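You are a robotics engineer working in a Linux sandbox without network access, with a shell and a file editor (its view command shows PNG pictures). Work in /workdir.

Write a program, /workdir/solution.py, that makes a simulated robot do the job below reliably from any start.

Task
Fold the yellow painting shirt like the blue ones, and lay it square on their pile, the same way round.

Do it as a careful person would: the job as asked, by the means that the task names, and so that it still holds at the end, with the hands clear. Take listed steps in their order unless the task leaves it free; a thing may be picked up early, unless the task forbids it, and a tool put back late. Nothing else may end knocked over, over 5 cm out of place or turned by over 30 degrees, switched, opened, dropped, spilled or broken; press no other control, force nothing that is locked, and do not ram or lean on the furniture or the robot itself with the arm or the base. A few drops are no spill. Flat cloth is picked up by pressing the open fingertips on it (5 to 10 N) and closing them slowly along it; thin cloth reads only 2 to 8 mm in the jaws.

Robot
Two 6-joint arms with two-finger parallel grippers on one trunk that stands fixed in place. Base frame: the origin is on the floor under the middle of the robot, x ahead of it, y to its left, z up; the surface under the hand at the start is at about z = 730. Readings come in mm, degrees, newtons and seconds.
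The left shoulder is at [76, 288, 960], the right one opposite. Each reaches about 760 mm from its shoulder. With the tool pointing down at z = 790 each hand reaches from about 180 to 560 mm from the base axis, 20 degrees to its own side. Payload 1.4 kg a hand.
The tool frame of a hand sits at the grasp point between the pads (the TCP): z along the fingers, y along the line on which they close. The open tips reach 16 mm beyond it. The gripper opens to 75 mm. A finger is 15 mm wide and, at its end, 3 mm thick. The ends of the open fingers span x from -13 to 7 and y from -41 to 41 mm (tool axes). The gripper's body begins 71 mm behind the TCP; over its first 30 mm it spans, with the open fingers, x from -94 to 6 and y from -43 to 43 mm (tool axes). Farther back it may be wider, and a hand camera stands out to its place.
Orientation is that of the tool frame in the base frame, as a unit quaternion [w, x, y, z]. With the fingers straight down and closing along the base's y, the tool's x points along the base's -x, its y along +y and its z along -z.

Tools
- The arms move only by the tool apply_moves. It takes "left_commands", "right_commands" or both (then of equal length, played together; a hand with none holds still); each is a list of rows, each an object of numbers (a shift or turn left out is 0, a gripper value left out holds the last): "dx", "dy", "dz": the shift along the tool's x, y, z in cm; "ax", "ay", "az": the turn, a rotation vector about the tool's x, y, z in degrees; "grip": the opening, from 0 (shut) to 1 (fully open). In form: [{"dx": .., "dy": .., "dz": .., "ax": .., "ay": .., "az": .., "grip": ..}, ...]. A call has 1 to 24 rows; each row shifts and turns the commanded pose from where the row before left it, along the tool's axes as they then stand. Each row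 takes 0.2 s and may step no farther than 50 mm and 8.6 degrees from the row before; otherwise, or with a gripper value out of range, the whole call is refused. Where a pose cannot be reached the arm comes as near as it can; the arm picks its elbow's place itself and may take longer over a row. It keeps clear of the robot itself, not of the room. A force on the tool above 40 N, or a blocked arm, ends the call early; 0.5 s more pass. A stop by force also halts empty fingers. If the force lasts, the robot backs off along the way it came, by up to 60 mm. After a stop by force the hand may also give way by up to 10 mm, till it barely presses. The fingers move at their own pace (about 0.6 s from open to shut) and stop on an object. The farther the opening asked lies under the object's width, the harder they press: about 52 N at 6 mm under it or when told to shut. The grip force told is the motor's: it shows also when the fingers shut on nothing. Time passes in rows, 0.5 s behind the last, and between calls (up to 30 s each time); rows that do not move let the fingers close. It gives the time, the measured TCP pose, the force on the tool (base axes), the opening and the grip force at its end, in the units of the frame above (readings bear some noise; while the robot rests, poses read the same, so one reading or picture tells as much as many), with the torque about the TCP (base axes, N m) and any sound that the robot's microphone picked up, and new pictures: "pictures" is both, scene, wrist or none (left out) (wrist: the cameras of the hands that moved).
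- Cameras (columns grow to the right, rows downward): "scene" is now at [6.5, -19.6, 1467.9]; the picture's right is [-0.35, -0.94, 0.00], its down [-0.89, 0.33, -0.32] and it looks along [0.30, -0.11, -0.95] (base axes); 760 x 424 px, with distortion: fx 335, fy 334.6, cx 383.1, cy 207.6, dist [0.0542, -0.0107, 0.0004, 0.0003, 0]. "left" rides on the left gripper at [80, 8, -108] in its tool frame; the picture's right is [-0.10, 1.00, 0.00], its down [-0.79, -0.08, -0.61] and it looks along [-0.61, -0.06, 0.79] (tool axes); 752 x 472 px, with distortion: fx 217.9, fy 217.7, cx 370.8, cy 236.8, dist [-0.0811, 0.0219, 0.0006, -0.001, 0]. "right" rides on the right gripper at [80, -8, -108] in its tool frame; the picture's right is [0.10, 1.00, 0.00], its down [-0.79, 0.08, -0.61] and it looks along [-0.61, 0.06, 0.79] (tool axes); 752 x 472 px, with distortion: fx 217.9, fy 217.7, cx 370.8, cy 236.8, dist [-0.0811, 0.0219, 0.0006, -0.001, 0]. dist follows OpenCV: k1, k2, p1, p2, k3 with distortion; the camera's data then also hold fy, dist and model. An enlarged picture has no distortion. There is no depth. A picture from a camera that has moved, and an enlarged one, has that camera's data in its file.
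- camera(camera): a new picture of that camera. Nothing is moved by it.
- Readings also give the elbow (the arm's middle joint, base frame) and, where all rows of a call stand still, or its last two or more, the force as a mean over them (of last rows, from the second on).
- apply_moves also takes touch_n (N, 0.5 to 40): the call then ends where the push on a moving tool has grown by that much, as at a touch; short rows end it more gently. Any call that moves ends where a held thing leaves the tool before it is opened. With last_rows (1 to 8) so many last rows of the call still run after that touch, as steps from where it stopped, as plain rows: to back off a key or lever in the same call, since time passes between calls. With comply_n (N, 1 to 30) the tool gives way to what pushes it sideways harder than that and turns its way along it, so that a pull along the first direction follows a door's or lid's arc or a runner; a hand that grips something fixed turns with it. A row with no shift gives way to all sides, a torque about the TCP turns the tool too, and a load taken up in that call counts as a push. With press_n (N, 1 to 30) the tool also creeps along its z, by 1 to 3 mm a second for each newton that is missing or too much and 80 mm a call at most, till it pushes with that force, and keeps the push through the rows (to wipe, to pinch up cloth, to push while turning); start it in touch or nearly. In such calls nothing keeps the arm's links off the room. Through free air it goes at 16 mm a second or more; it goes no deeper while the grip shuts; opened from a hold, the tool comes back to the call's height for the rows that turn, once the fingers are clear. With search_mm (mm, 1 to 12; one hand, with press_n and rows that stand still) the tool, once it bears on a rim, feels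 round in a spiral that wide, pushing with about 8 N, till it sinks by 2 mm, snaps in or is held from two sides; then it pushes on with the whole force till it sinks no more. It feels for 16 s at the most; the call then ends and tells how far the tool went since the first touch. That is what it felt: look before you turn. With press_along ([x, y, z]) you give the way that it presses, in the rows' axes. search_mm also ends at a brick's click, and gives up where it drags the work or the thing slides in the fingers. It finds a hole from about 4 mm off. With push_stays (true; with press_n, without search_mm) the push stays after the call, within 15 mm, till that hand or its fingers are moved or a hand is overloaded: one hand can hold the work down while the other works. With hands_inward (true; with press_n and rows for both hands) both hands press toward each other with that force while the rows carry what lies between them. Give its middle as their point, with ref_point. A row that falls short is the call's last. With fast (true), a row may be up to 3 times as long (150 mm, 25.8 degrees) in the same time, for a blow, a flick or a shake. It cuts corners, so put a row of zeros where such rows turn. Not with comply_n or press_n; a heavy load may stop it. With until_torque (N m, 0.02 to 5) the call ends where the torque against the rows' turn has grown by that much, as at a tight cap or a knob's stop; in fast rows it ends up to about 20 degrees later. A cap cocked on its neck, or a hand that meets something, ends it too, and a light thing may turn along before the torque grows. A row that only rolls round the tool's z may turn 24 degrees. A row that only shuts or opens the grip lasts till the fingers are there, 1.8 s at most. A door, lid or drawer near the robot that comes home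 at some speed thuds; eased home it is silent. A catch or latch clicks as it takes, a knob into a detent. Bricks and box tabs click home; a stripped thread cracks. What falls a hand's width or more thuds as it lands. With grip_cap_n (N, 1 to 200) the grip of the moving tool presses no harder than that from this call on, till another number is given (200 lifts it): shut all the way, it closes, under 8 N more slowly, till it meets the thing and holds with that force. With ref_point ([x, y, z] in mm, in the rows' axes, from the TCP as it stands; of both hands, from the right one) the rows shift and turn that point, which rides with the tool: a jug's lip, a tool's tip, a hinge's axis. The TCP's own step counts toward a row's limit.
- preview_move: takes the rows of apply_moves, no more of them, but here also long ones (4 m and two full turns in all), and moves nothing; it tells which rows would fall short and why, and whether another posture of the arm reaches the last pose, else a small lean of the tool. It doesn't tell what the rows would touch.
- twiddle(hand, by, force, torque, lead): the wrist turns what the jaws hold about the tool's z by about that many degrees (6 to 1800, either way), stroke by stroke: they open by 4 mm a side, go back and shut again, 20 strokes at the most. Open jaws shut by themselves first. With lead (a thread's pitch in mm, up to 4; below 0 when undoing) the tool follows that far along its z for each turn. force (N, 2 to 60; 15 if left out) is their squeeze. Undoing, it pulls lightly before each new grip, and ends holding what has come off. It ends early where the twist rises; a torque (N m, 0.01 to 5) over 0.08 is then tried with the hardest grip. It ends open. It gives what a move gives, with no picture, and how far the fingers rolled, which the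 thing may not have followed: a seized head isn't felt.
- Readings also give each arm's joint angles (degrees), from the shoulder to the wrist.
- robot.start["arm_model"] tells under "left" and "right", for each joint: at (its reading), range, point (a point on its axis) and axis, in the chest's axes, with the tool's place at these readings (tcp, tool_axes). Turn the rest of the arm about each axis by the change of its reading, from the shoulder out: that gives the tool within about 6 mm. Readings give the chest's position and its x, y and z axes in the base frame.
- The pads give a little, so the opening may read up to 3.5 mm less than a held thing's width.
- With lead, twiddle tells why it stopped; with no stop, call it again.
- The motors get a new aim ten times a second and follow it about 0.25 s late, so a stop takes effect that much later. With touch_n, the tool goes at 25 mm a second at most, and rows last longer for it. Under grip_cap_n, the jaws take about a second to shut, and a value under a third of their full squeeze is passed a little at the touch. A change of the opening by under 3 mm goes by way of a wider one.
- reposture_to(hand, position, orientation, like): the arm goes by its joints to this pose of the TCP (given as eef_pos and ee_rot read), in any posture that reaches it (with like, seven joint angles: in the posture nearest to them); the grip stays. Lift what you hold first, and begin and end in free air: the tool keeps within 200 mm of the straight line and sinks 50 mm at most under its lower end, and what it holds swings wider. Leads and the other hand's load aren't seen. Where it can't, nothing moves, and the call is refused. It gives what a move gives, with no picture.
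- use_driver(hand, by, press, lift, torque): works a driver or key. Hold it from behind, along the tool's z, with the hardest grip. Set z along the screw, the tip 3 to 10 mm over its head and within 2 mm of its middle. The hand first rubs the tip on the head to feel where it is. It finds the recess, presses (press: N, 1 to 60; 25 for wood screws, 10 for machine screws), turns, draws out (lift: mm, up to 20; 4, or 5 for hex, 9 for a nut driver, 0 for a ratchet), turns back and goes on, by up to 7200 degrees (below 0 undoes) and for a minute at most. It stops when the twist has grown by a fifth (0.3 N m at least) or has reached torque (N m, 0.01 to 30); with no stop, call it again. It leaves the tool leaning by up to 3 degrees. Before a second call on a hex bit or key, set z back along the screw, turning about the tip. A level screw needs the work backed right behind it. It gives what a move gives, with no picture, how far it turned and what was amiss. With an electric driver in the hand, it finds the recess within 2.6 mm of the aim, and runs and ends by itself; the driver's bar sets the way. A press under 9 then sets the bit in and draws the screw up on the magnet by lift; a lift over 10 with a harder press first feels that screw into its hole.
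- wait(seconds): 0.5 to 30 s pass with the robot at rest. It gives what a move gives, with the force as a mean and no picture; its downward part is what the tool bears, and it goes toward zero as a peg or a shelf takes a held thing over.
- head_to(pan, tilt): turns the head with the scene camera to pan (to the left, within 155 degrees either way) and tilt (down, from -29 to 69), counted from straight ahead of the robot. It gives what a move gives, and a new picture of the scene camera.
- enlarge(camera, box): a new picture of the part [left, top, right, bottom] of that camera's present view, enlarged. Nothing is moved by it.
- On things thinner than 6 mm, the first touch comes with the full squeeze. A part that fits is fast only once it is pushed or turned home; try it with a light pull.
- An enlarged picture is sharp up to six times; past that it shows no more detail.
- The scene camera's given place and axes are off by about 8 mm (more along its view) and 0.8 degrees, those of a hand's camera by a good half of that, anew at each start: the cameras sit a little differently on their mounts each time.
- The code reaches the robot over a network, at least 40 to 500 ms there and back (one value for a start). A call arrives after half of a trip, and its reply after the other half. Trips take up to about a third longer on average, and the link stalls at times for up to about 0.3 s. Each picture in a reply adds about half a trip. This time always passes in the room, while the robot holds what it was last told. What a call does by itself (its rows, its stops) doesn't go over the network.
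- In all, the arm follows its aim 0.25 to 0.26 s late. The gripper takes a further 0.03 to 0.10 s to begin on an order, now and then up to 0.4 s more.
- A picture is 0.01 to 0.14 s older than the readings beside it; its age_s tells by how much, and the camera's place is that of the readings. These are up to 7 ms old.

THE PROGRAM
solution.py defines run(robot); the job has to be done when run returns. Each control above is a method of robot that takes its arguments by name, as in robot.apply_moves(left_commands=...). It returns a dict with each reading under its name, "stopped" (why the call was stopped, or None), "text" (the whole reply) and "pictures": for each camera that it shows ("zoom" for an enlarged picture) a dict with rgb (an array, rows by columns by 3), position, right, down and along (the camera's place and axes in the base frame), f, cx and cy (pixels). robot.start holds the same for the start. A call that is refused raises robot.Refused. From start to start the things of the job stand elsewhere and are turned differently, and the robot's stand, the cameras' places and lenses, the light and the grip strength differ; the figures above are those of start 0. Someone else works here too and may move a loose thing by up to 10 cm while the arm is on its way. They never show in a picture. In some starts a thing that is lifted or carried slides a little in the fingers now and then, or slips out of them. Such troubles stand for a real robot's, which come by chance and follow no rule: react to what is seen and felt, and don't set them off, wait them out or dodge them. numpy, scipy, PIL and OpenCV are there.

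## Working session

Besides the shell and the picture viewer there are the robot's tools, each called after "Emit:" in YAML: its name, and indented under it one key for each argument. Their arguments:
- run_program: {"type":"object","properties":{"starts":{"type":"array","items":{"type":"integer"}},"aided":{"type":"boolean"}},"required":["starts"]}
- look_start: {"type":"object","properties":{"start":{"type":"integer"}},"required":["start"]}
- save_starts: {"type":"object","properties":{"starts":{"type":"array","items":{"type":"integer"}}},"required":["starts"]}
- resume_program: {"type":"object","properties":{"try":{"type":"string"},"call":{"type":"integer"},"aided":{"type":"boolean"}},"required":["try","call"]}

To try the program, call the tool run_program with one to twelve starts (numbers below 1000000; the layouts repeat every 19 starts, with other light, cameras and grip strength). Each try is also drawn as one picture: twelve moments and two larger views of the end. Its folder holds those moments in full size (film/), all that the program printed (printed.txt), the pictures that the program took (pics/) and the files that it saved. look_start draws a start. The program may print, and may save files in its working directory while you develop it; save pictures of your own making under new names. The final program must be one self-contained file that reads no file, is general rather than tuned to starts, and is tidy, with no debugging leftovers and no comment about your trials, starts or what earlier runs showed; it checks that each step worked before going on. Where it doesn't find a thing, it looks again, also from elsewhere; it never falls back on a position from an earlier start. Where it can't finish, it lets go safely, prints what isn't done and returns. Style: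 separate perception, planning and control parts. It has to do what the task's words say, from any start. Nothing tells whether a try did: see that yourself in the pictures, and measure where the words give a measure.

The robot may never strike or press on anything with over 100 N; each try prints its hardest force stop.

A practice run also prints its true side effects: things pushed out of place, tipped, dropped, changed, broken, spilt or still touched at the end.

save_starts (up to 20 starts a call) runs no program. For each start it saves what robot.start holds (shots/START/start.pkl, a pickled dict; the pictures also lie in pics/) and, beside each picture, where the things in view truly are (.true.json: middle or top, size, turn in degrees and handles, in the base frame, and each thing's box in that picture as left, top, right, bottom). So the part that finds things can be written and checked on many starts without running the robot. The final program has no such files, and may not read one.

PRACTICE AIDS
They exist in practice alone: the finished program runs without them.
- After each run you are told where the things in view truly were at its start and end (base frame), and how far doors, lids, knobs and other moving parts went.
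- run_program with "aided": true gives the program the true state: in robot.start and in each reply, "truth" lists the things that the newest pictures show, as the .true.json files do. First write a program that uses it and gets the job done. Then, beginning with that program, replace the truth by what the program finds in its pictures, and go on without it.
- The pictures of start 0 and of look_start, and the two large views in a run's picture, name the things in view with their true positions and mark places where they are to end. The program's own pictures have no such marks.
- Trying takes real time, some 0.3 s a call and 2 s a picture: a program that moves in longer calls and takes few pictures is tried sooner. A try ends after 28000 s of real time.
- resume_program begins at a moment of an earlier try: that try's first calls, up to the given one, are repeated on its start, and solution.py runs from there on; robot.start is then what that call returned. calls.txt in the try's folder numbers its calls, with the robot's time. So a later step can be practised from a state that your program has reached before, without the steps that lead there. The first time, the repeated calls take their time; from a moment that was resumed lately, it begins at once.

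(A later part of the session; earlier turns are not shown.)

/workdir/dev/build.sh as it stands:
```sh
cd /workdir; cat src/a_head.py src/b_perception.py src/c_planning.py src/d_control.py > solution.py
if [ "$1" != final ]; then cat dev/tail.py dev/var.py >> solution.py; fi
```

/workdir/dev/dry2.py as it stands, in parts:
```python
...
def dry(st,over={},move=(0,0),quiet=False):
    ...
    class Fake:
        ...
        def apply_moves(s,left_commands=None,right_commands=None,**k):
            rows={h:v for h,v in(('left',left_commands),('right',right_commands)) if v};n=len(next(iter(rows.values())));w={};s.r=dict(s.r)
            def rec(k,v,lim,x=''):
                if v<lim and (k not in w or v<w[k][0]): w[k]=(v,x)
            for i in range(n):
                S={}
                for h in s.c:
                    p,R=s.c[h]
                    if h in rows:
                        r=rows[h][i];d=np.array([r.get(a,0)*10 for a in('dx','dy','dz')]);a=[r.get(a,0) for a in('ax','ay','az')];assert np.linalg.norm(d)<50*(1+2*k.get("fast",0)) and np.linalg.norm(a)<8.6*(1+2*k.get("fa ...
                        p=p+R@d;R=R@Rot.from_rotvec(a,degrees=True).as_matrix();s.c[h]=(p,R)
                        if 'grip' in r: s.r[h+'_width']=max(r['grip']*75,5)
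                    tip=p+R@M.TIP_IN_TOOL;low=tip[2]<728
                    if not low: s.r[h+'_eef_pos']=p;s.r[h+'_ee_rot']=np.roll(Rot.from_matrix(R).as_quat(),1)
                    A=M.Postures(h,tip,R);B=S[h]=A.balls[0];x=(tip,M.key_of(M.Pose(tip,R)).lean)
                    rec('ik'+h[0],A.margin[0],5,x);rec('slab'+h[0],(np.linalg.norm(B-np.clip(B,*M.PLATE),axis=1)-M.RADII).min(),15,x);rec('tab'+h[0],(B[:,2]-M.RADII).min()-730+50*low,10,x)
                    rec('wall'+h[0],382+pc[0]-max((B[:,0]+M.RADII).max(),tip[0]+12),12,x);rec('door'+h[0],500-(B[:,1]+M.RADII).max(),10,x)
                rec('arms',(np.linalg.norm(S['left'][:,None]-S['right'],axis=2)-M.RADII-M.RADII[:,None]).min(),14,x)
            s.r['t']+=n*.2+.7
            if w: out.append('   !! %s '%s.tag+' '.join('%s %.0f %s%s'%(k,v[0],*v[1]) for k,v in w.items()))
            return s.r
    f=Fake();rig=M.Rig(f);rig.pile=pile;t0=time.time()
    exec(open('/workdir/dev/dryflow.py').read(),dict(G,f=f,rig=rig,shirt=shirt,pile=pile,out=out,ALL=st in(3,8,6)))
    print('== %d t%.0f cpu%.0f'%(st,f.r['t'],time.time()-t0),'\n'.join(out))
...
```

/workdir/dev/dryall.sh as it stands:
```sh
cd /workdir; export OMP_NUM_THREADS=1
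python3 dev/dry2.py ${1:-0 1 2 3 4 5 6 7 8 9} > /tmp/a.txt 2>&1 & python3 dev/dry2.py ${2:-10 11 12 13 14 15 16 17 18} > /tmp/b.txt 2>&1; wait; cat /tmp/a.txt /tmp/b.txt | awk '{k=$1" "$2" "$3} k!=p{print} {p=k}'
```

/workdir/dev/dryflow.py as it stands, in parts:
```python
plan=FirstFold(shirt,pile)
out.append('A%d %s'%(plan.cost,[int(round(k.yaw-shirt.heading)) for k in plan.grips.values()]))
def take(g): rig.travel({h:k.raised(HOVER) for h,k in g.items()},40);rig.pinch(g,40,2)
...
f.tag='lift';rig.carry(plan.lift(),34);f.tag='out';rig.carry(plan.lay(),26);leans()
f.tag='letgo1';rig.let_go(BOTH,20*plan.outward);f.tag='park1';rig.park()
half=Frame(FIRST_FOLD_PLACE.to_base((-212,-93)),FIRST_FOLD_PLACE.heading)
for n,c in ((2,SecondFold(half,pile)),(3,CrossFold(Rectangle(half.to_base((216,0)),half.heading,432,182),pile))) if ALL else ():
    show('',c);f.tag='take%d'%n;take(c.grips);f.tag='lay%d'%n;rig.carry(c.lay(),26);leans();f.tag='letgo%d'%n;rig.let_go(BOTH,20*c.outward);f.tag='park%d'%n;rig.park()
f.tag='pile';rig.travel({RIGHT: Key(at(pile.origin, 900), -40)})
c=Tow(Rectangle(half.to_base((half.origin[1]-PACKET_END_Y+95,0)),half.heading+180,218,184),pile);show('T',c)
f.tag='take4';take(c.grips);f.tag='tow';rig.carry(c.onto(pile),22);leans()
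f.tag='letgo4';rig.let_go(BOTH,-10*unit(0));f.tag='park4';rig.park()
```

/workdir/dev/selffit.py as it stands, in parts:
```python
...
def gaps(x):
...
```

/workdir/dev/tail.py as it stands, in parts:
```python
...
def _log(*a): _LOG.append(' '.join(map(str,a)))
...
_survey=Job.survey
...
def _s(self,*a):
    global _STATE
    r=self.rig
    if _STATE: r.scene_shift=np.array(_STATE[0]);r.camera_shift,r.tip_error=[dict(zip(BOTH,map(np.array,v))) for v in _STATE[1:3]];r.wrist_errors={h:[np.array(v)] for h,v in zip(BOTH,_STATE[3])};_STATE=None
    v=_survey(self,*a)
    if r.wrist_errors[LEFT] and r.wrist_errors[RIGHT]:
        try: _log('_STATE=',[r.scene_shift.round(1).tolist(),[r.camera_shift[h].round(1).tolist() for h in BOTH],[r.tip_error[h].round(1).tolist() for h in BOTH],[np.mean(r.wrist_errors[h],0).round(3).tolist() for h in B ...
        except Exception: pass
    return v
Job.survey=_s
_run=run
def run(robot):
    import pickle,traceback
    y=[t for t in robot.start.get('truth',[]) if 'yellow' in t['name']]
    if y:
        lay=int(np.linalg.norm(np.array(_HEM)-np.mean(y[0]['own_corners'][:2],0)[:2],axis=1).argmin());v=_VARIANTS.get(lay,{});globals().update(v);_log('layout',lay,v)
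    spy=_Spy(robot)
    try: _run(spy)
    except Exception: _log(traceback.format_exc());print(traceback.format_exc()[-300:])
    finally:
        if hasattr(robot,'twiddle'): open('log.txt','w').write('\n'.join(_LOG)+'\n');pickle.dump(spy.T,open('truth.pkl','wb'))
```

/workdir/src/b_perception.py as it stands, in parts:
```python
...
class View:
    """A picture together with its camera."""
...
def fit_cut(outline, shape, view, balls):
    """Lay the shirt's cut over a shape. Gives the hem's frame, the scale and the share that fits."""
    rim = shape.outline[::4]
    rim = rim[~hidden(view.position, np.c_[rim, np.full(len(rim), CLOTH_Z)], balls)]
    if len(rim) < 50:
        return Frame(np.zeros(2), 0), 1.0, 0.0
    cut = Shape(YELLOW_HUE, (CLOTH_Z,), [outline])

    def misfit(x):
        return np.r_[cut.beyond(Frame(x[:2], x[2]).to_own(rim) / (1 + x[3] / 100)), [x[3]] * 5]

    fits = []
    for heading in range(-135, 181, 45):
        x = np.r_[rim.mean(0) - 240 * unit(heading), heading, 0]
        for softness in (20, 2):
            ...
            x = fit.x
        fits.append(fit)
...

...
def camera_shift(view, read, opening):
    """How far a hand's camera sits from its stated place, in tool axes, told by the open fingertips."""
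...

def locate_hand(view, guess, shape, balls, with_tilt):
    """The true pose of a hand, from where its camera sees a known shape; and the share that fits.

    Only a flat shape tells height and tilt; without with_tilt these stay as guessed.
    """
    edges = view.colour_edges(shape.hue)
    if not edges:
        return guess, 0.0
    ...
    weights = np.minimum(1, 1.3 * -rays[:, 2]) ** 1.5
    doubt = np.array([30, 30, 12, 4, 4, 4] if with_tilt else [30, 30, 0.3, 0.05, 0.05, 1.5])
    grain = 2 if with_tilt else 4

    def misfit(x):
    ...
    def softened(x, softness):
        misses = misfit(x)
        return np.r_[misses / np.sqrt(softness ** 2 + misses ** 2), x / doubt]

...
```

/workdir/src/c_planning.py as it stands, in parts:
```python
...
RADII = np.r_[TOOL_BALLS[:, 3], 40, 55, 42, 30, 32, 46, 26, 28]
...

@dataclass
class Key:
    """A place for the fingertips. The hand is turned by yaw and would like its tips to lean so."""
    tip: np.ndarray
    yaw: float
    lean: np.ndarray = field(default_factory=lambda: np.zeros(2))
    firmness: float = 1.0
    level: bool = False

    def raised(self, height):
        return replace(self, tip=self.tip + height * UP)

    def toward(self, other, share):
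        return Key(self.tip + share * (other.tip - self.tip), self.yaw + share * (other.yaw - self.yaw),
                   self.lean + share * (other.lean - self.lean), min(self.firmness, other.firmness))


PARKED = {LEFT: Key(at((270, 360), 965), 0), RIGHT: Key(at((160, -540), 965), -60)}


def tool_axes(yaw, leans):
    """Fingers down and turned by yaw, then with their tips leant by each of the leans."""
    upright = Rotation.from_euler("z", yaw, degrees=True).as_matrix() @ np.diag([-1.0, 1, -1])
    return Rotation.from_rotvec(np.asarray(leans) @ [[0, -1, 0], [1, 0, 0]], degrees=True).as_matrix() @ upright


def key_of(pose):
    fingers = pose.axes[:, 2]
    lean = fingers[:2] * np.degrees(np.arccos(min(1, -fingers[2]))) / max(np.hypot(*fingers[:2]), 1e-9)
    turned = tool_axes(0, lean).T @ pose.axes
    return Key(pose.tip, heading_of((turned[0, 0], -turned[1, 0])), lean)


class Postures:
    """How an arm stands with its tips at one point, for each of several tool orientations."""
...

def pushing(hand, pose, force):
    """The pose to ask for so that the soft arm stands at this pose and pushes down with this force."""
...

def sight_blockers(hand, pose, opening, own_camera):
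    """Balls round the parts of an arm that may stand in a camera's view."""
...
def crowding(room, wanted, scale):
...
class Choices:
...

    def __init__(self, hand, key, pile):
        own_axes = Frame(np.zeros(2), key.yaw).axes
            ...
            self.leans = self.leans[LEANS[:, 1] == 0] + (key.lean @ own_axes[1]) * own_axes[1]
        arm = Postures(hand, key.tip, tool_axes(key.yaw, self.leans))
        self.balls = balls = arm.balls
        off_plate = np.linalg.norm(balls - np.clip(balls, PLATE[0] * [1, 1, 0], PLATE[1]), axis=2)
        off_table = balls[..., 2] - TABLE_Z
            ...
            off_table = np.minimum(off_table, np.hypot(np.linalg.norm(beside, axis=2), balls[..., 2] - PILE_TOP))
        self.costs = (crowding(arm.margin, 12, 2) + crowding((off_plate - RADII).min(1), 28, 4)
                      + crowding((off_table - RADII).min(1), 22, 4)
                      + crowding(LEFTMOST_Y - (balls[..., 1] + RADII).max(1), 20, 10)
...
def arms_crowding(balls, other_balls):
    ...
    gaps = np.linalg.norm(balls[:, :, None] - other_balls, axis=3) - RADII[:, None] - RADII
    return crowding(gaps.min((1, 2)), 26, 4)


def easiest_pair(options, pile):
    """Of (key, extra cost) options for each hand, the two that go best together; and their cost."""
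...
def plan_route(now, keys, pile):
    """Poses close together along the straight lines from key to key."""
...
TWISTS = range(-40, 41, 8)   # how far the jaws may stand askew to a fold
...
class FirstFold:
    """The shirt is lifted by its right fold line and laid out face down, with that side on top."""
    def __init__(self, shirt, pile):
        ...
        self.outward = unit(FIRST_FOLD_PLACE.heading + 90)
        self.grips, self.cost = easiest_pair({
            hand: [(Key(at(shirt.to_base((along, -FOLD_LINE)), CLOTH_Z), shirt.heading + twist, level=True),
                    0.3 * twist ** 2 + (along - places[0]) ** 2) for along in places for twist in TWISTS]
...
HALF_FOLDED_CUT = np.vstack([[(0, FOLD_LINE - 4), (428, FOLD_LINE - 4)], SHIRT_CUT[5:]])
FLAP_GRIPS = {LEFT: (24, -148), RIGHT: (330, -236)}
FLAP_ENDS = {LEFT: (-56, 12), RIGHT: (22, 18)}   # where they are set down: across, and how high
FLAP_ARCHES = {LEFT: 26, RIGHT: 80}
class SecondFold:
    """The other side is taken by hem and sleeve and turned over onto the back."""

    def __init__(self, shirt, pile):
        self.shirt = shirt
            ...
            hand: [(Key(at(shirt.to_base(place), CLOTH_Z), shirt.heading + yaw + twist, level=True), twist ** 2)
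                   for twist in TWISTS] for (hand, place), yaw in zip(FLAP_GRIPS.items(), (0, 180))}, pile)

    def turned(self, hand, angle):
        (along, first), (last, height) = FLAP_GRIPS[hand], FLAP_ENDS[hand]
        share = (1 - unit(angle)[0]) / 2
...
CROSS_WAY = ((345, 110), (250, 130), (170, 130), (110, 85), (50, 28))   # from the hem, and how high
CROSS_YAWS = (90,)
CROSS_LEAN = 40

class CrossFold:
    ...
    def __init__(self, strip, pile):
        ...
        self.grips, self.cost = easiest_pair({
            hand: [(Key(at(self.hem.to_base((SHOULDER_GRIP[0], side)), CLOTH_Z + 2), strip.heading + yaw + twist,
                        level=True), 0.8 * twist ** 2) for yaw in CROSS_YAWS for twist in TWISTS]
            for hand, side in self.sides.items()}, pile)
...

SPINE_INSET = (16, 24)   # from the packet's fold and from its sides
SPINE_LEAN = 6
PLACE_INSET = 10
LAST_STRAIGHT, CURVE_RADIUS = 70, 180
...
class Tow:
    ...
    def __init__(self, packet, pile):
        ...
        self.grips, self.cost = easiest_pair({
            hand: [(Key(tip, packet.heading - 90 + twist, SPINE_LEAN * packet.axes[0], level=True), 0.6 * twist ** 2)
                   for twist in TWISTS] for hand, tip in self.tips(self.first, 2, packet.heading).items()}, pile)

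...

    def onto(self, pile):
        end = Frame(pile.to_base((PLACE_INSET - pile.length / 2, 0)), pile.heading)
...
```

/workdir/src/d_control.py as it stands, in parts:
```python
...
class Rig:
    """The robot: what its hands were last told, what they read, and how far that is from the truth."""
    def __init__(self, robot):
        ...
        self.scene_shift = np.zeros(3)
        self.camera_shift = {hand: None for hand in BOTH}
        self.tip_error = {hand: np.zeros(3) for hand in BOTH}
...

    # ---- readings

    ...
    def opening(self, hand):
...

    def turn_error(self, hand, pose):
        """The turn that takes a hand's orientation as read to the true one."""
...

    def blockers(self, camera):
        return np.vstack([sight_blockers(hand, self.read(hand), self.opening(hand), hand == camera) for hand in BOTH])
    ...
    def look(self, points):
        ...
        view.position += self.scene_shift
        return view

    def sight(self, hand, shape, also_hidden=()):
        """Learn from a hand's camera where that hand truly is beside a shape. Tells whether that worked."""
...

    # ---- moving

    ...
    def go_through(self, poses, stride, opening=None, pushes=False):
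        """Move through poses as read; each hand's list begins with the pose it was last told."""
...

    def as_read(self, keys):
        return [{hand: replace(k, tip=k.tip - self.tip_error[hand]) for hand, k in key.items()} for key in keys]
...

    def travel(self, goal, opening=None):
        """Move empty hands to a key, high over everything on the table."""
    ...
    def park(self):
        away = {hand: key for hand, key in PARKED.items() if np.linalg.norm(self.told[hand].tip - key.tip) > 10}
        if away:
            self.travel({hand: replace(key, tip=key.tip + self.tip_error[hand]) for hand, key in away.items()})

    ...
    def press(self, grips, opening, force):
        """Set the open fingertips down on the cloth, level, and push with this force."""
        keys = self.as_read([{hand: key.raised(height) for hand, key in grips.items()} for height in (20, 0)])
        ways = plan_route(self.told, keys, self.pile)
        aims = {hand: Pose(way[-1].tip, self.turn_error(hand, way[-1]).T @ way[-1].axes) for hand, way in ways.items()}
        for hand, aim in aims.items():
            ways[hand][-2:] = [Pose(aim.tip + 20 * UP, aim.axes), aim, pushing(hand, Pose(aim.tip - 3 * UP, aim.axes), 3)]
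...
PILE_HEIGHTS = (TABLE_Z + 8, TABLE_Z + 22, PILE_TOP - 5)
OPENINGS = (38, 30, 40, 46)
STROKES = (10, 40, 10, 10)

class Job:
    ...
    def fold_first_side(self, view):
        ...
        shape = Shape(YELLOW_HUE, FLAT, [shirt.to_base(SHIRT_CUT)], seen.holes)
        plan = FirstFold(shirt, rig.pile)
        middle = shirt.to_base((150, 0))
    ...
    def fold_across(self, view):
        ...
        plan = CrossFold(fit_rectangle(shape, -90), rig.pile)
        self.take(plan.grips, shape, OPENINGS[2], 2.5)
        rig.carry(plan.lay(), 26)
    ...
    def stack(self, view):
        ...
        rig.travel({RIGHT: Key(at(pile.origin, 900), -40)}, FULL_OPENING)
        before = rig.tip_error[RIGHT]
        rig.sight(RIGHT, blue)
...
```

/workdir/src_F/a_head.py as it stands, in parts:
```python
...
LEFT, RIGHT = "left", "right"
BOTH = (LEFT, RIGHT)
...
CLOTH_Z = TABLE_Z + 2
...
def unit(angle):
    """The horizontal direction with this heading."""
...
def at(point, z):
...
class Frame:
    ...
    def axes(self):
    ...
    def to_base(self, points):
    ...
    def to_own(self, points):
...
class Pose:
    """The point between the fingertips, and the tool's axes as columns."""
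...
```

View /workdir/pics/m.png

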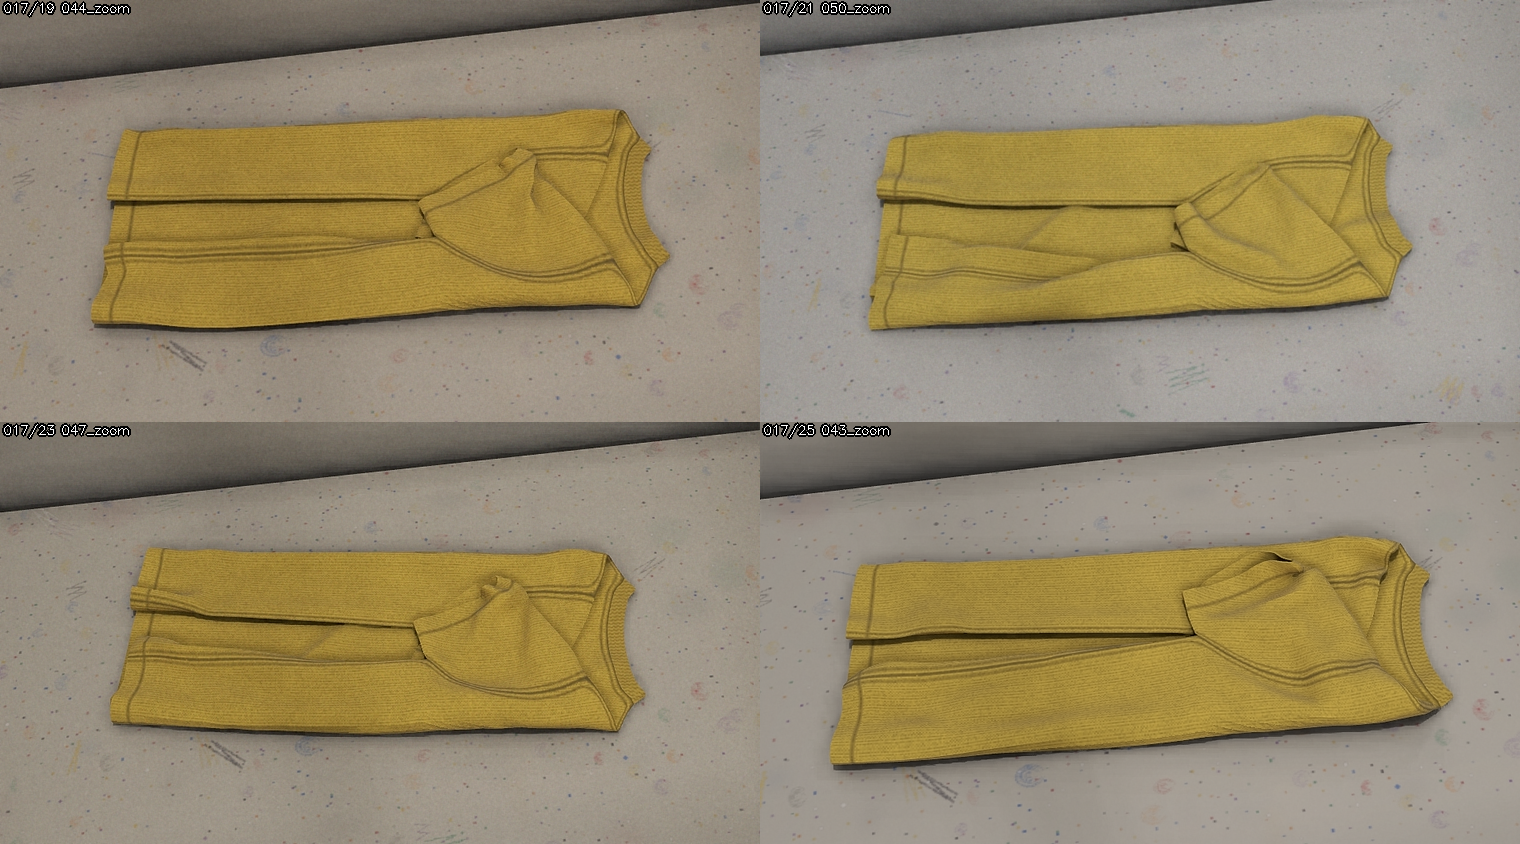

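```bash
cd /workdir && python3 - <<'EOF'
import re
p='src/c_planning.py';s=open(p).read()
s=s.replace('''def pushing(hand, pose, force):''','''@dataclass
class HandError:
    """How far a hand truly is from where it reads: at its tips, in its wrist joints, and in its camera's place."""
    hand: str
    tip: np.ndarray = field(default_factory=lambda: np.zeros(3))
    wrist: np.ndarray = field(default_factory=lambda: np.zeros(3))
    camera: np.ndarray = None
    sightings: int = 0

    def turn(self, pose, sign=1):
        wrist_axes = Postures(self.hand, pose.tip, pose.axes).joint_axes[:, 3:]
        return Rotation.from_rotvec(sign * self.wrist @ wrist_axes).as_matrix().reshape(pose.axes.shape)

    def as_true(self, read):
        return Pose(read.tip + self.tip, self.turn(read) @ read.axes)

    def as_read(self, true):
        return Pose(true.tip - self.tip, self.turn(true, -1) @ true.axes)

    def learn(self, read, true):
        wrist_axes = Postures(self.hand, read.tip, read.axes).joint_axes[0, 3:]
        wrist = np.linalg.solve(wrist_axes.T, Rotation.from_matrix(true.axes @ read.axes.T).as_rotvec())
        self.sightings += 1
        self.tip, self.wrist = true.tip - read.tip, self.wrist + (wrist - self.wrist) / self.sightings


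@dataclass
class Room:
    """What is known that bears on the hands' ways."""
    errors: dict
    pile: Rectangle = None


def pushing(hand, pose, force):''')
s=s.replace("def __init__(self, hand, key, pile):","def __init__(self, hand, key, room):")
s=s.replace('''        arm = Postures(hand, key.tip, tool_axes(key.yaw, self.leans))
        self.balls = balls = arm.balls
''','''        true, pile = Pose(key.tip, tool_axes(key.yaw, self.leans)), room.pile
        read = room.errors[hand].as_read(true)
        self.balls = balls = Postures(hand, true.tip, true.axes).balls
''')
s=s.replace('''(crowding(arm.margin, 12, 2) + crowding((off_plate - RADII).min(1), 28, 4)
                      + crowding''','''(crowding(Postures(hand, read.tip, read.axes).margin, 12, 2)
                      + crowding((off_plate - RADII).min(1), 28, 4) + crowding''')
s=s.replace("crowding(gaps.min((1, 2)), 26, 4)","crowding(gaps.min((1, 2)), 36, 6)")
a,b=s.split("def easiest_pair")
b=b.replace("def onto(self, pile)","def onto(self, PILE_)")
b=re.sub(r", pile\)",", room)",b).replace("PILE_)","pile)")
s=a+"def easiest_pair"+b
s=s.replace('''strip.heading + yaw + twist,
                        level=True), 0.8 * twist ** 2) for yaw in CROSS_YAWS for twist in TWISTS]''','''
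                        strip.heading + CORNER_YAWS[hand] + twist, level=True), twist ** 2) for twist in TWISTS[3:-3]]''')
s=s.replace("CROSS_YAWS = (90,)\n","CORNER_YAWS = {LEFT: 52, RIGHT: 138}   # the jaws close along the corners' diagonals\n")
s=s.replace('''(Key(tip, packet.heading - 90 + twist, SPINE_LEAN * packet.axes[0], level=True), 0.6 * twist ** 2)
                   for twist in TWISTS]''','''(Key(tip, packet.heading - 180 + CORNER_YAWS[hand] + twist, level=True), twist ** 2)
                   for twist in TWISTS[3:-3]]''')
s=s.replace("SPINE_LEAN = 6\n","").replace("SPINE_INSET = (16, 24)","SPINE_INSET = (20, 24)")
s=s.replace("FLAP_GRIPS = {LEFT: (24, -148), RIGHT: (330, -236)}","""FLAP_CORNERS = {LEFT: (-1, -1), RIGHT: (0.15, -1)}   # the ways in which hem corner and sleeve tip stand out
FLAP_INSETS = {LEFT: (24, 17), RIGHT: (-5, 23)}""")
s=s.replace("FLAP_ENDS = {LEFT: (-56, 12), RIGHT: (22, 18)}","FLAP_ENDS = {LEFT: (-54, 12), RIGHT: (22, 18)}")
s=s.replace('''        self.grips, self.cost = easiest_pair({
            hand: [(Key(at(shirt.to_base(place), CLOTH_Z), shirt.heading + yaw''','''        rim = shirt.to_own(outline)
        self.places = {hand: rim[(rim @ FLAP_CORNERS[hand]).argmax()] + FLAP_INSETS[hand] for hand in BOTH}
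        self.grips, self.cost = easiest_pair({
            hand: [(Key(at(shirt.to_base(place), CLOTH_Z), shirt.heading + yaw''')
s=s.replace("FLAP_GRIPS.items()","self.places.items()").replace("FLAP_GRIPS[hand]","self.places[hand]")
s=s.replace('''onto the back."""

    def __init__(self, shirt, room):''','''onto the back."""

    def __init__(self, shirt, outline, room):''')
open(p,'w').write(s)

p='src/d_control.py';s=open(p).read()
old=s[s.index("        self.camera_shift = {hand"):s.index("    # ---- readings")]
s=s.replace(old,'''        self.errors = {hand: HandError(hand) for hand in BOTH}
        self.room = Room(self.errors)

''')
s=s.replace(s[s.index("    def turn_error"):s.index("    def blockers")],"")
s=s.replace(s[s.index("    def sight"):s.index("    # ---- moving")],'''    def sight(self, hand, shape):
        """Learn from a hand's camera where that hand truly is beside a shape. Tells whether that worked."""
        view, read, error = View(self.robot.camera(camera=hand)["pictures"][hand]), self.read(hand), self.errors[hand]
        if error.camera is None and self.opening(hand) > 60:
            error.camera = camera_shift(view, read, self.opening(hand))
        if error.camera is not None:
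            view.position += read.axes @ error.camera
        guess, turn, balls = error.as_true(read), error.turn(read), self.blockers(hand)
        view.position, view.axes = guess.tip + turn @ (view.position - read.tip), view.axes @ turn.T
        balls[:, :3] = guess.tip + (balls[:, :3] - read.tip) @ turn.T
        doubt = FIRST_DOUBT if not error.sightings else FLAT_DOUBT if np.ptp(shape.heights) < 5 else THICK_DOUBT
        true, fitting = locate_hand(view, guess, shape, balls, doubt)
        if fitting > 0.6:
            error.learn(read, true)
        return fitting > 0.6

''')
s=s.replace(s[s.index("    def as_read"):s.index("    def travel")],'''    def route(self, keys):
        """The poses to ask for so that the true fingertips pass through keys."""
        ways = plan_route({hand: self.errors[hand].as_true(self.told[hand]) for hand in BOTH}, keys, self.room)
        return {hand: [self.told[hand], *map(self.errors[hand].as_read, way[1:])] for hand, way in ways.items()}

    def follow(self, keys, stride, opening=None):
        self.go_through(self.route(keys), stride, opening)

    def here(self, hand):
        return key_of(self.errors[hand].as_true(self.told[hand]))

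''')
s=s.replace("np.linalg.norm(self.told[hand].tip - key.tip) > 10","np.linalg.norm(self.here(hand).tip - key.tip) > 25")
s=s.replace("self.travel({hand: replace(key, tip=key.tip + self.tip_error[hand]) for hand, key in away.items()})","self.travel(away)")
s=s.replace(s[s.index("        keys = self.as_read(["):s.index("        for hand, aim in aims.items():")],'''        ways = self.route([{hand: key.raised(height) for hand, key in grips.items()} for height in (20, 0)])
        aims = {hand: way[-1] for hand, way in ways.items()}
''')
s=s.replace("rig.pile)","rig.room)").replace("rig.pile","rig.room.pile")
s=s.replace("[0], rig.room)\n        self.take(plan.grips, shape, OPENINGS[1]","[0], shape.outline, rig.room)\n        self.take(plan.grips, shape, OPENINGS[1]")
s=s.replace("rig.tip_error[RIGHT]","rig.errors[RIGHT].tip").replace("OPENINGS = (38, 30, 40, 46)","OPENINGS = (38, 30, 38, 46)").replace("STROKES = (10, 40, 10, 10)","STROKES = (10, 42, 30, 10)")
s=s.replace("OPENINGS[2], 2.5","OPENINGS[2], 2.1")
open(p,'w').write(s)

p='src/b_perception.py';s=open(p).read()
s=s.replace('''def locate_hand(view, guess, shape, balls, with_tilt):''','''# How far a hand may be from where it is thought to be: along x, y and z, and turned about them.
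FIRST_DOUBT = np.array([30, 30, 14, 6, 6, 6])
FLAT_DOUBT = np.array([15, 15, 5, 1.5, 1.5, 1.5])
THICK_DOUBT = np.array([15, 15, 0.5, 0.3, 0.3, 1.5])


def locate_hand(view, guess, shape, balls, doubt):''')
s=s.replace('''fits.

    Only a flat shape tells height and tilt; without with_tilt these stay as guessed.
    """''','''fits."""''')
s=s.replace('''    doubt = np.array([30, 30, 12, 4, 4, 4] if with_tilt else [30, 30, 0.3, 0.05, 0.05, 1.5])
    grain = 2 if with_tilt else 4
''','''    grain = 2 if np.ptp(shape.heights) < 5 else 4
''')
s=s.replace("np.r_[misses / np.sqrt(softness ** 2 + misses ** 2), x / doubt]","np.r_[misses / np.sqrt((softness ** 2 + misses ** 2) * len(misses) / 60), x / doubt]")
open(p,'w').write(s)

p='dev/tail.py';s=open(p).read()
s=s.replace(s[s.index("    if _STATE: r.scene"):s.index("    return v\n")],'''    if _STATE:
        r.scene_shift=np.array(_STATE[0])
        for h,v in zip(BOTH,_STATE[1]): e=r.errors[h];e.tip,e.wrist,e.camera=map(np.array,v);e.sightings=3
        _STATE=None
    v=_survey(self,*a)
    try: _log('_STATE=',[r.scene_shift.round(1).tolist(),[[e.tip.round(1).tolist(),e.wrist.round(3).tolist(),e.camera.round(1).tolist()] for e in r.errors.values()]])
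    except Exception: pass
''')
s=s.replace("_run=run\n",'''_SEEN=[];_sight=Rig.sight;_lh=locate_hand;_press=Rig.press;_CUR={}
def _sg(self,hand,shape,pressed=None):
    _CUR.update(hand=hand,shape=shape,read=self.read(hand),pressed=pressed);return _sight(self,hand,shape)
def locate_hand(view,guess,shape,balls,doubt):
    r=_lh(view,guess,shape,balls,doubt);v=dict(view.__dict__);v['rgb']=cv2.imencode('.png',view.rgb)[1]
    _SEEN.append(dict(hand=_CUR['hand'],pressed=_CUR['pressed'],read=(_CUR['read'].tip,_CUR['read'].axes),view=v,guess=(guess.tip,guess.axes),shape=(shape.hue,shape.heights,[shape.outline],shape.holes),balls=balls,doubt=doubt));return r
def _pr(self,grips,*a):
    import copy
    r=_press(self,grips,*a)
    for h in grips if PRESSED else ():
        e=copy.copy(self.errors[h]);_sg(self,h,_CUR['shape'],grips[h].tip);self.errors[h]=e
    return r
Rig.sight=_sg;Rig.press=_pr;PRESSED=True
_run=run
''')
s=s.replace("pickle.dump(spy.T,open('truth.pkl','wb'))","pickle.dump(spy.T,open('truth.pkl','wb'));pickle.dump(_SEEN,open('seen.pkl','wb'))")
open(p,'w').write(s)
s=open('dev/dryflow.py').read()
s=s.replace("FirstFold(shirt,pile)","FirstFold(shirt,rig.room)").replace("SecondFold(half,pile)","SecondFold(half,half.to_base(HALF_FOLDED_CUT*.98),rig.room)").replace("182),pile)","176),rig.room)").replace("184),pile)","178),rig.room)").replace("plan.outward","10*plan.outward").replace("c.outward","40*c.outward").replace("-unit(0)","-10*unit(0)")
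open('dev/dryflow.py','w').write(s)
s=open('dev/dry2.py').read().replace("rig.pile=pile","rig.room.pile=pile").replace(".min(),14,x)",".min(),22,x)");open('dev/dry2.py','w').write(s)
EOF
echo '_VARIANTS={}' > dev/var.py; sh dev/dryall.sh "0 3 16" "8 13 5"
```

```text
== 0 t59 cpu20 A654 [24, 8] [12 -3][0 4] | T236 (413 -45 [ 23 -23])(542 41 [9 8]) [-26 -66][26 -7]
   !! letgo1 walll -128 [806. 186. 746.][ 59. -27.] wallr -83 [ 761. -175.  746.][48.  5.] ikl -2 [806. 186. 746.][ 59. -27.] tabl 6 [806. 186. 746.][ 59. -27.]
   !! park1 walll -72 [750. 209. 863.][ 55. -25.] wallr -29 [ 707. -191.  863.][47.  5.]
   !! tow ikl 3 [ 206. -418.  798.][-26. -66.] slabl 10 [ 206. -418.  798.][-26. -66.] tabl 3 [ 206. -418.  798.][-26. -66.]
   !! letgo4 ikl 3 [ 203. -418.  798.][-26. -66.] slabl -0 [ 196. -418.  798.][-26. -66.] tabl 3 [ 203. -418.  798.][-26. -66.]
   !! letgo4 slabl 11 [ 201. -405.  806.][-28. -64.]
== 3 t112 cpu44 A558 [16, 16] [12  0][0 4] | 0 (370 -97 [0 0])(246 83 [0 0]) [-20  -2][-6 17] | 236 (406 -45 [ 23 -23])(533 41 [9 8]) [ 28 -45][34  3] | T236 (413 -45 [ 23 -23])(542 41 [9 8]) [ -9 -69][ 29 -10]
   !! letgo1 walll -78 [806. 191. 746.][ 56. -23.] wallr -33 [ 761. -179.  746.][48.  5.] ikl -6 [806. 191. 746.][ 56. -23.]
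   !! park1 walll -21 [749. 212. 863.][ 53. -20.]
   !! letgo2 wallr -566 [1294. -174.  750.][60. 33.] walll -528 [1256.  137.  744.][ 53. -31.] ikr -164 [1294. -174.  750.][60. 33.] ikl -157 [1256.  137.  744.][ 53. -31.] tabr -8 [1294. -174.  750.][60. 33.]
   !! letgo2 ikl -152 [1243.  145.  756.][ 53. -31.] walll -515 [1243.  145.  756.][ 53. -31.] ikr -159 [1280. -182.  759.][60. 33.] tabr 2 [1280. -182.  759.][60. 33.] wallr -552 [1280. -182.  759.][60. 33.]
   !! park2 ikl -136 [1201.  161.  852.][ 53. -36.] walll -473 [1201.  161.  852.][ 53. -36.] ikr -140 [1234. -202.  852.][64. 41.] wallr -506 [1234. -202.  852.][64. 41.]
   !! letgo3 ikr -174 [655. 838. 760.][36. 74.] tabr -62 [655. 838. 760.][36. 74.] doorl -335 [528. 853. 760.][28. 51.] slabr -5 [655. 838. 760.][36. 74.] doorr -279 [655. 838. 760.][36. 74.] arms -10 [639. 706. 760.][36. 68.]
   !! letgo3 doorl -312 [521. 840. 772.][22. 53.] ikr -168 [647. 822. 765.][36. 74.] slabr -4 [647. 822. 765.][36. 74.] tabr -56 [647. 822. 765.][36. 74.] doorr -264 [647. 822. 765.][36. 74.] arms -8 [639. 805. 792.][36. 74.]
   !! park3 doorl -276 [507. 815. 879.][ 8. 54.] ikr -151 [630. 783. 868.][38. 73.] doorr -225 [630. 783. 868.][38. 73.] arms -18 [625. 767. 910.][39. 73.]
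   !! tow ikl 5 [ 395. -399.  833.][ 21. -76.]
== 16 t59 cpu19 A452 [8, 8] [12 -1][0 4] | T236 (413 -45 [ 23 -23])(542 41 [9 8]) [  2 -42][ 12 -11]
   !! letgo1 ikl -6 [806. 191. 746.][ 55. -23.] walll -28 [806. 191. 746.][ 55. -23.]
   !! letgo1 walll -14 [792. 197. 758.][ 55. -26.]
== 8 t112 cpu44 A501 [16, 16] [12  0][0 4] | 0 (370 -97 [0 0])(246 83 [0 0]) [-20  -2][-6 17] | 236 (406 -45 [ 23 -23])(533 41 [9 8]) [ 28 -45][34  3] | T236 (413 -45 [ 23 -23])(542 41 [9 8]) [ -9 -44][-3  3]
   !! letgo1 walll -78 [806. 191. 746.][ 56. -23.] wallr -33 [ 761. -179.  746.][48.  5.] ikl -6 [806. 191. 746.][ 56. -23.]
   !! park1 walll -21 [749. 212. 863.][ 53. -20.]
   !! letgo2 wallr -566 [1294. -174.  750.][60. 33.] walll -528 [1256.  137.  744.][ 53. -31.] ikr -164 [1294. -174.  750.][60. 33.] ikl -157 [1256.  137.  744.][ 53. -31.] tabr -8 [1294. -174.  750.][60. 33.]
   !! letgo2 ikl -152 [1243.  145.  756.][ 53. -31.] walll -515 [1243.  145.  756.][ 53. -31.] ikr -159 [1280. -182.  759.][60. 33.] tabr 2 [1280. -182.  759.][60. 33.] wallr -552 [1280. -182.  759.][60. 33.]
   !! park2 ikl -136 [1201.  161.  852.][ 53. -36.] walll -473 [1201.  161.  852.][ 53. -36.] ikr -140 [1234. -202.  852.][64. 41.] wallr -506 [1234. -202.  852.][64. 41.]
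   !! letgo3 ikr -174 [655. 838. 760.][36. 74.] tabr -62 [655. 838. 760.][36. 74.] doorl -335 [528. 853. 760.][28. 51.] slabr -5 [655. 838. 760.][36. 74.] doorr -279 [655. 838. 760.][36. 74.] arms -10 [639. 706. 760.][36. 68.]
   !! letgo3 doorl -312 [521. 840. 772.][22. 53.] ikr -168 [647. 822. 765.][36. 74.] slabr -4 [647. 822. 765.][36. 74.] tabr -56 [647. 822. 765.][36. 74.] doorr -264 [647. 822. 765.][36. 74.] arms -8 [639. 805. 792.][36. 74.]
   !! park3 doorl -276 [507. 815. 879.][ 8. 54.] ikr -151 [630. 783. 868.][38. 73.] doorr -225 [630. 783. 868.][38. 73.] arms -18 [625. 767. 910.][39. 73.]
== 13 t59 cpu20 A985 [24, 16] [12 -3][0 4] | T236 (413 -45 [ 23 -23])(542 41 [9 8]) [-27 -35][-6 11]
   !! letgo1 walll -128 [806. 186. 746.][ 59. -27.] wallr -83 [ 761. -175.  746.][48.  5.] ikl -2 [806. 186. 746.][ 59. -27.] tabl 6 [806. 186. 746.][ 59. -27.]
   !! park1 walll -72 [750. 209. 863.][ 55. -25.] wallr -29 [ 707. -191.  863.][47.  5.]
== 5 t60 cpu20 A2872 [32, 24] [12 -2][4 0] | T236 (413 -45 [ 23 -23])(542 41 [9 8]) [  2 -42][ 12 -11]
   !! take1 tabr 6 [643.  28. 729.][38. 21.]
   !! letgo1 walll -27 [805. 181. 746.][ 60. -23.] ikl -1 [805. 181. 746.][ 60. -23.] tabl 6 [805. 181. 746.][ 60. -23.]
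```

```bash
cd /workdir && sed -i 's/20\*10\*/10*/; s/20\*40\*/40*/' dev/dryflow.py; sed -i 's/CORNER_YAWS = {LEFT: 52, RIGHT: 138}/CORNER_YAWS = {LEFT: 70, RIGHT: 138}/' src/c_planning.py;  sh dev/dryall.sh "0 3" "8 13" | cut -c1-330; sh dev/build.sh
```

```text
== 0 t58 cpu21 A654 [24, 8] [12 -3][0 4] | T256 (413 -27 [ 29 -15])(542 41 [12 10]) [-16 -67][ 32 -12]
   !! tow tabl 7 [ 206. -418.  798.][-16. -67.] slabl 7 [ 206. -418.  798.][-16. -67.]
   !! letgo4 slabl 6 [ 196. -418.  798.][-19. -65.] tabl 7 [ 203. -418.  798.][-17. -66.] ikl 3 [ 196. -418.  798.][-19. -65.]
== 3 t103 cpu35 A558 [16, 16] [12  0][0 4] | 0 (370 -97 [0 0])(246 83 [0 0]) [-20  -2][-6 17] | 283 (406 -27 [ 29 -15])(533 41 [12 10]) [ 25 -48][32  6] | T256 (413 -27 [ 29 -15])(542 41 [12 10]) [  1 -68][ 29 -10]
   !! tow ikl 5 [ 398. -397.  834.][ 29. -75.]
== 8 t103 cpu36 A501 [16, 16] [12  0][0 4] | 0 (370 -97 [0 0])(246 83 [0 0]) [-20  -2][-6 17] | 283 (406 -27 [ 29 -15])(533 41 [12 10]) [ 25 -48][32  6] | T256 (413 -27 [ 29 -15])(542 41 [12 10]) [  1 -43][-3  3]
== 13 t58 cpu19 A985 [24, 16] [12 -3][0 4] | T256 (413 -27 [ 29 -15])(542 41 [12 10]) [-21 -35][-6 11]
```

Emit:
run_program:
  starts: [19,22,26,24,32,35]
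  aided: true

```text
start 19: the program ran to its end; ended at 131 s after 66 calls; force stops 0; side effects: none; picture: runs/018_start19/film.png
truly, at the start (base frame, mm): yellow painting shirt middle [406.0, -83.0, 732.0], its own corners (two of the hem, then the upper outer ends) [[167.0, 73.0, 732.0], [182.0, -260.0, 732.0], [532.0, -330.0, 733.0], [509.0, 174.0, 733.0]], the middle of its top edge [609.0, -74.0, 732.0], 100% lying open; folded painting shirt middle [308.0, -483.0, 761.0], turned -89.0 degrees; folded painting shirt middle [306.0, -480.0, 740.0], turned -91.0 degrees
truly, at the end (base frame, mm): yellow painting shirt middle [512.0, 1.0, 744.0], its own corners (two of the hem, then the upper outer ends) [[491.0, 111.0, 745.0], [527.0, 119.0, 743.0], [450.0, 4.0, 748.0], [538.0, 7.0, 738.0]], the middle of its top edge [496.0, 94.0, 752.0], 26% lying open; folded painting shirt middle [308.0, -483.0, 761.0], turned -89.0 degrees; folded painting shirt middle [306.0, -480.0, 740.0], turned -91.0 degrees
siest_pair
    choice = Choices(hand, key, room)
  File "solution.py", line 492, in __init__
    true, pile = Pose(key.tip, tool_axes(key.yaw, self.leans)), room.pile
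                                                                ^^^^^^^^^
AttributeError: 'Rectangle' object has no attribute 'pile'

start 22: the program ran to its end; ended at 117 s after 56 calls; force stops 0; side effects: none; picture: runs/018_start22/film.png
truly, at the start (base frame, mm): yellow painting shirt middle [490.0, 10.0, 732.0], its own corners (two of the hem, then the upper outer ends) [[261.0, 180.0, 732.0], [256.0, -153.0, 732.0], [601.0, -244.0, 733.0], [608.0, 260.0, 733.0]], the middle of its top edge [693.0, 7.0, 732.0], 100% lying open; folded painting shirt middle [358.0, -483.0, 761.0], turned -89.0 degrees; folded painting shirt middle [356.0, -480.0, 740.0], turned -91.0 degrees
truly, at the end (base frame, mm): yellow painting shirt middle [500.0, 29.0, 744.0], its own corners (two of the hem, then the upper outer ends) [[475.0, 149.0, 758.0], [524.0, 142.0, 741.0], [438.0, 58.0, 752.0], [537.0, 19.0, 739.0]], the middle of its top edge [511.0, 93.0, 781.0], 24% lying open; folded painting shirt middle [358.0, -483.0, 761.0], turned -89.0 degrees; folded painting shirt middle [356.0, -480.0, 740.0], turned -91.0 degrees
truly, parts that move: door lever turns from 0 (shut) to 40 (open) degrees: -0 at the start, -0 to -0 on the way, -0 at the end
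siest_pair
    choice = Choices(hand, key, room)
  File "solution.py", line 492, in __init__
    true, pile = Pose(key.tip, tool_axes(key.yaw, self.leans)), room.pile
                                                                ^^^^^^^^^
AttributeError: 'Rectangle' object has no attribute 'pile'

start 26: the program ran to its end; ended at 26 s after 12 calls; force stops 0; side effects: class shirt is still touched; picture: runs/018_start26/film.png
truly, at the start (base frame, mm): yellow painting shirt middle [420.0, 84.0, 732.0], its own corners (two of the hem, then the upper outer ends) [[179.0, 237.0, 732.0], [199.0, -96.0, 732.0], [549.0, -161.0, 733.0], [520.0, 343.0, 733.0]], the middle of its top edge [623.0, 96.0, 732.0], 100% lying open; folded painting shirt middle [358.0, -383.0, 761.0], turned -89.0 degrees; folded painting shirt middle [356.0, -380.0, 740.0], turned -91.0 degrees
truly, at the end (base frame, mm): yellow painting shirt middle [421.0, 85.0, 732.0], its own corners (two of the hem, then the upper outer ends) [[180.0, 236.0, 732.0], [202.0, -96.0, 732.0], [554.0, -155.0, 732.0], [520.0, 343.0, 733.0]], the middle of its top edge [622.0, 96.0, 732.0], 100% lying open; folded painting shirt middle [356.0, -380.0, 740.0], turned -91.0 degrees; folded painting shirt middle [358.0, -383.0, 761.0], turned -89.0 degrees
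truly, parts that move: door lever turns from 0 (shut) to 40 (open) degrees: -0 at the start, -0 to -0 on the way, -0 at the end
 aim in aims.items()}, 12, pushes=True)
                     ^^^^^^^^^^^^^^^^^^^^^^^^^^^^^^^^^^^^^^^^^^^^^^^^
  File "solution.py", line 817, in go_through
    raise Trouble(hindrance)
<run_path>.Trouble: stopped in row 5 (right hand): the arm was blocked; the commanded pose is now the measured one

start 24: the program ran to its end; ended at 122 s after 56 calls; force stops 0; side effects: none; picture: runs/018_start24/film.png
truly, at the start (base frame, mm): yellow painting shirt middle [488.0, 107.0, 732.0], its own corners (two of the hem, then the upper outer ends) [[242.0, 251.0, 732.0], [274.0, -80.0, 732.0], [626.0, -133.0, 733.0], [578.0, 369.0, 733.0]], the middle of its top edge [690.0, 127.0, 732.0], 100% lying open; folded painting shirt middle [408.0, -383.0, 761.0], turned -89.0 degrees; folded painting shirt middle [406.0, -380.0, 740.0], turned -91.0 degrees
truly, at the end (base frame, mm): yellow painting shirt middle [514.0, -9.0, 744.0], its own corners (two of the hem, then the upper outer ends) [[505.0, 105.0, 747.0], [546.0, 113.0, 746.0], [444.0, 3.0, 749.0], [495.0, -49.0, 745.0]], the middle of its top edge [508.0, 88.0, 759.0], 25% lying open; folded painting shirt middle [408.0, -383.0, 761.0], turned -89.0 degrees; folded painting shirt middle [406.0, -380.0, 740.0], turned -91.0 degrees
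truly, parts that move: door lever turns from 0 (shut) to 40 (open) degrees: -0 at the start, -0 to -0 on the way, -0 at the end
siest_pair
    choice = Choices(hand, key, room)
  File "solution.py", line 492, in __init__
    true, pile = Pose(key.tip, tool_axes(key.yaw, self.leans)), room.pile
                                                                ^^^^^^^^^
AttributeError: 'Rectangle' object has no attribute 'pile'

start 32: the program ran to its end; ended at 118 s after 61 calls; force stops 0; side effects: none; picture: runs/018_start32/film.png
truly, at the start (base frame, mm): yellow painting shirt middle [414.0, 172.0, 732.0], its own corners (two of the hem, then the upper outer ends) [[190.0, 347.0, 732.0], [176.0, 15.0, 732.0], [519.0, -85.0, 733.0], [539.0, 419.0, 733.0]], the middle of its top edge [617.0, 163.0, 732.0], 100% lying open; folded painting shirt middle [308.0, -333.0, 761.0], turned -89.0 degrees; folded painting shirt middle [306.0, -330.0, 740.0], turned -91.0 degrees
truly, at the end (base frame, mm): yellow painting shirt middle [504.0, -2.0, 743.0], its own corners (two of the hem, then the upper outer ends) [[501.0, 117.0, 742.0], [528.0, 120.0, 740.0], [442.0, 13.0, 748.0], [483.0, -25.0, 739.0]], the middle of its top edge [496.0, 94.0, 748.0], 26% lying open; folded painting shirt middle [308.0, -333.0, 761.0], turned -89.0 degrees; folded painting shirt middle [306.0, -330.0, 740.0], turned -91.0 degrees
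siest_pair
    choice = Choices(hand, key, room)
  File "solution.py", line 492, in __init__
    true, pile = Pose(key.tip, tool_axes(key.yaw, self.leans)), room.pile
                                                                ^^^^^^^^^
AttributeError: 'Rectangle' object has no attribute 'pile'

start 35: the program ran to its end; ended at 120 s after 56 calls; force stops 0; side effects: none; picture: runs/018_start35/film.png
truly, at the start (base frame, mm): yellow painting shirt middle [502.0, 52.0, 732.0], its own corners (two of the hem, then the upper outer ends) [[302.0, 255.0, 732.0], [246.0, -73.0, 732.0], [572.0, -216.0, 732.0], [658.0, 281.0, 733.0]], the middle of its top edge [702.0, 17.0, 732.0], 100% lying open; folded painting shirt middle [408.0, -383.0, 761.0], turned -89.0 degrees; folded painting shirt middle [406.0, -380.0, 740.0], turned -91.0 degrees
truly, at the end (base frame, mm): yellow painting shirt middle [500.0, 18.0, 744.0], its own corners (two of the hem, then the upper outer ends) [[496.0, 134.0, 742.0], [532.0, 144.0, 748.0], [436.0, 25.0, 751.0], [495.0, -17.0, 739.0]], the middle of its top edge [488.0, 104.0, 749.0], 27% lying open; folded painting shirt middle [408.0, -383.0, 761.0], turned -89.0 degrees; folded painting shirt middle [406.0, -380.0, 740.0], turned -91.0 degrees
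truly, parts that move: door lever turns from 0 (shut) to 40 (open) degrees: -0 at the start, -0 to -0 on the way, -0 at the end
siest_pair
    choice = Choices(hand, key, room)
  File "solution.py", line 492, in __init__
    true, pile = Pose(key.tip, tool_axes(key.yaw, self.leans)), room.pile
                                                                ^^^^^^^^^
AttributeError: 'Rectangle' object has no attribute 'pile'
```

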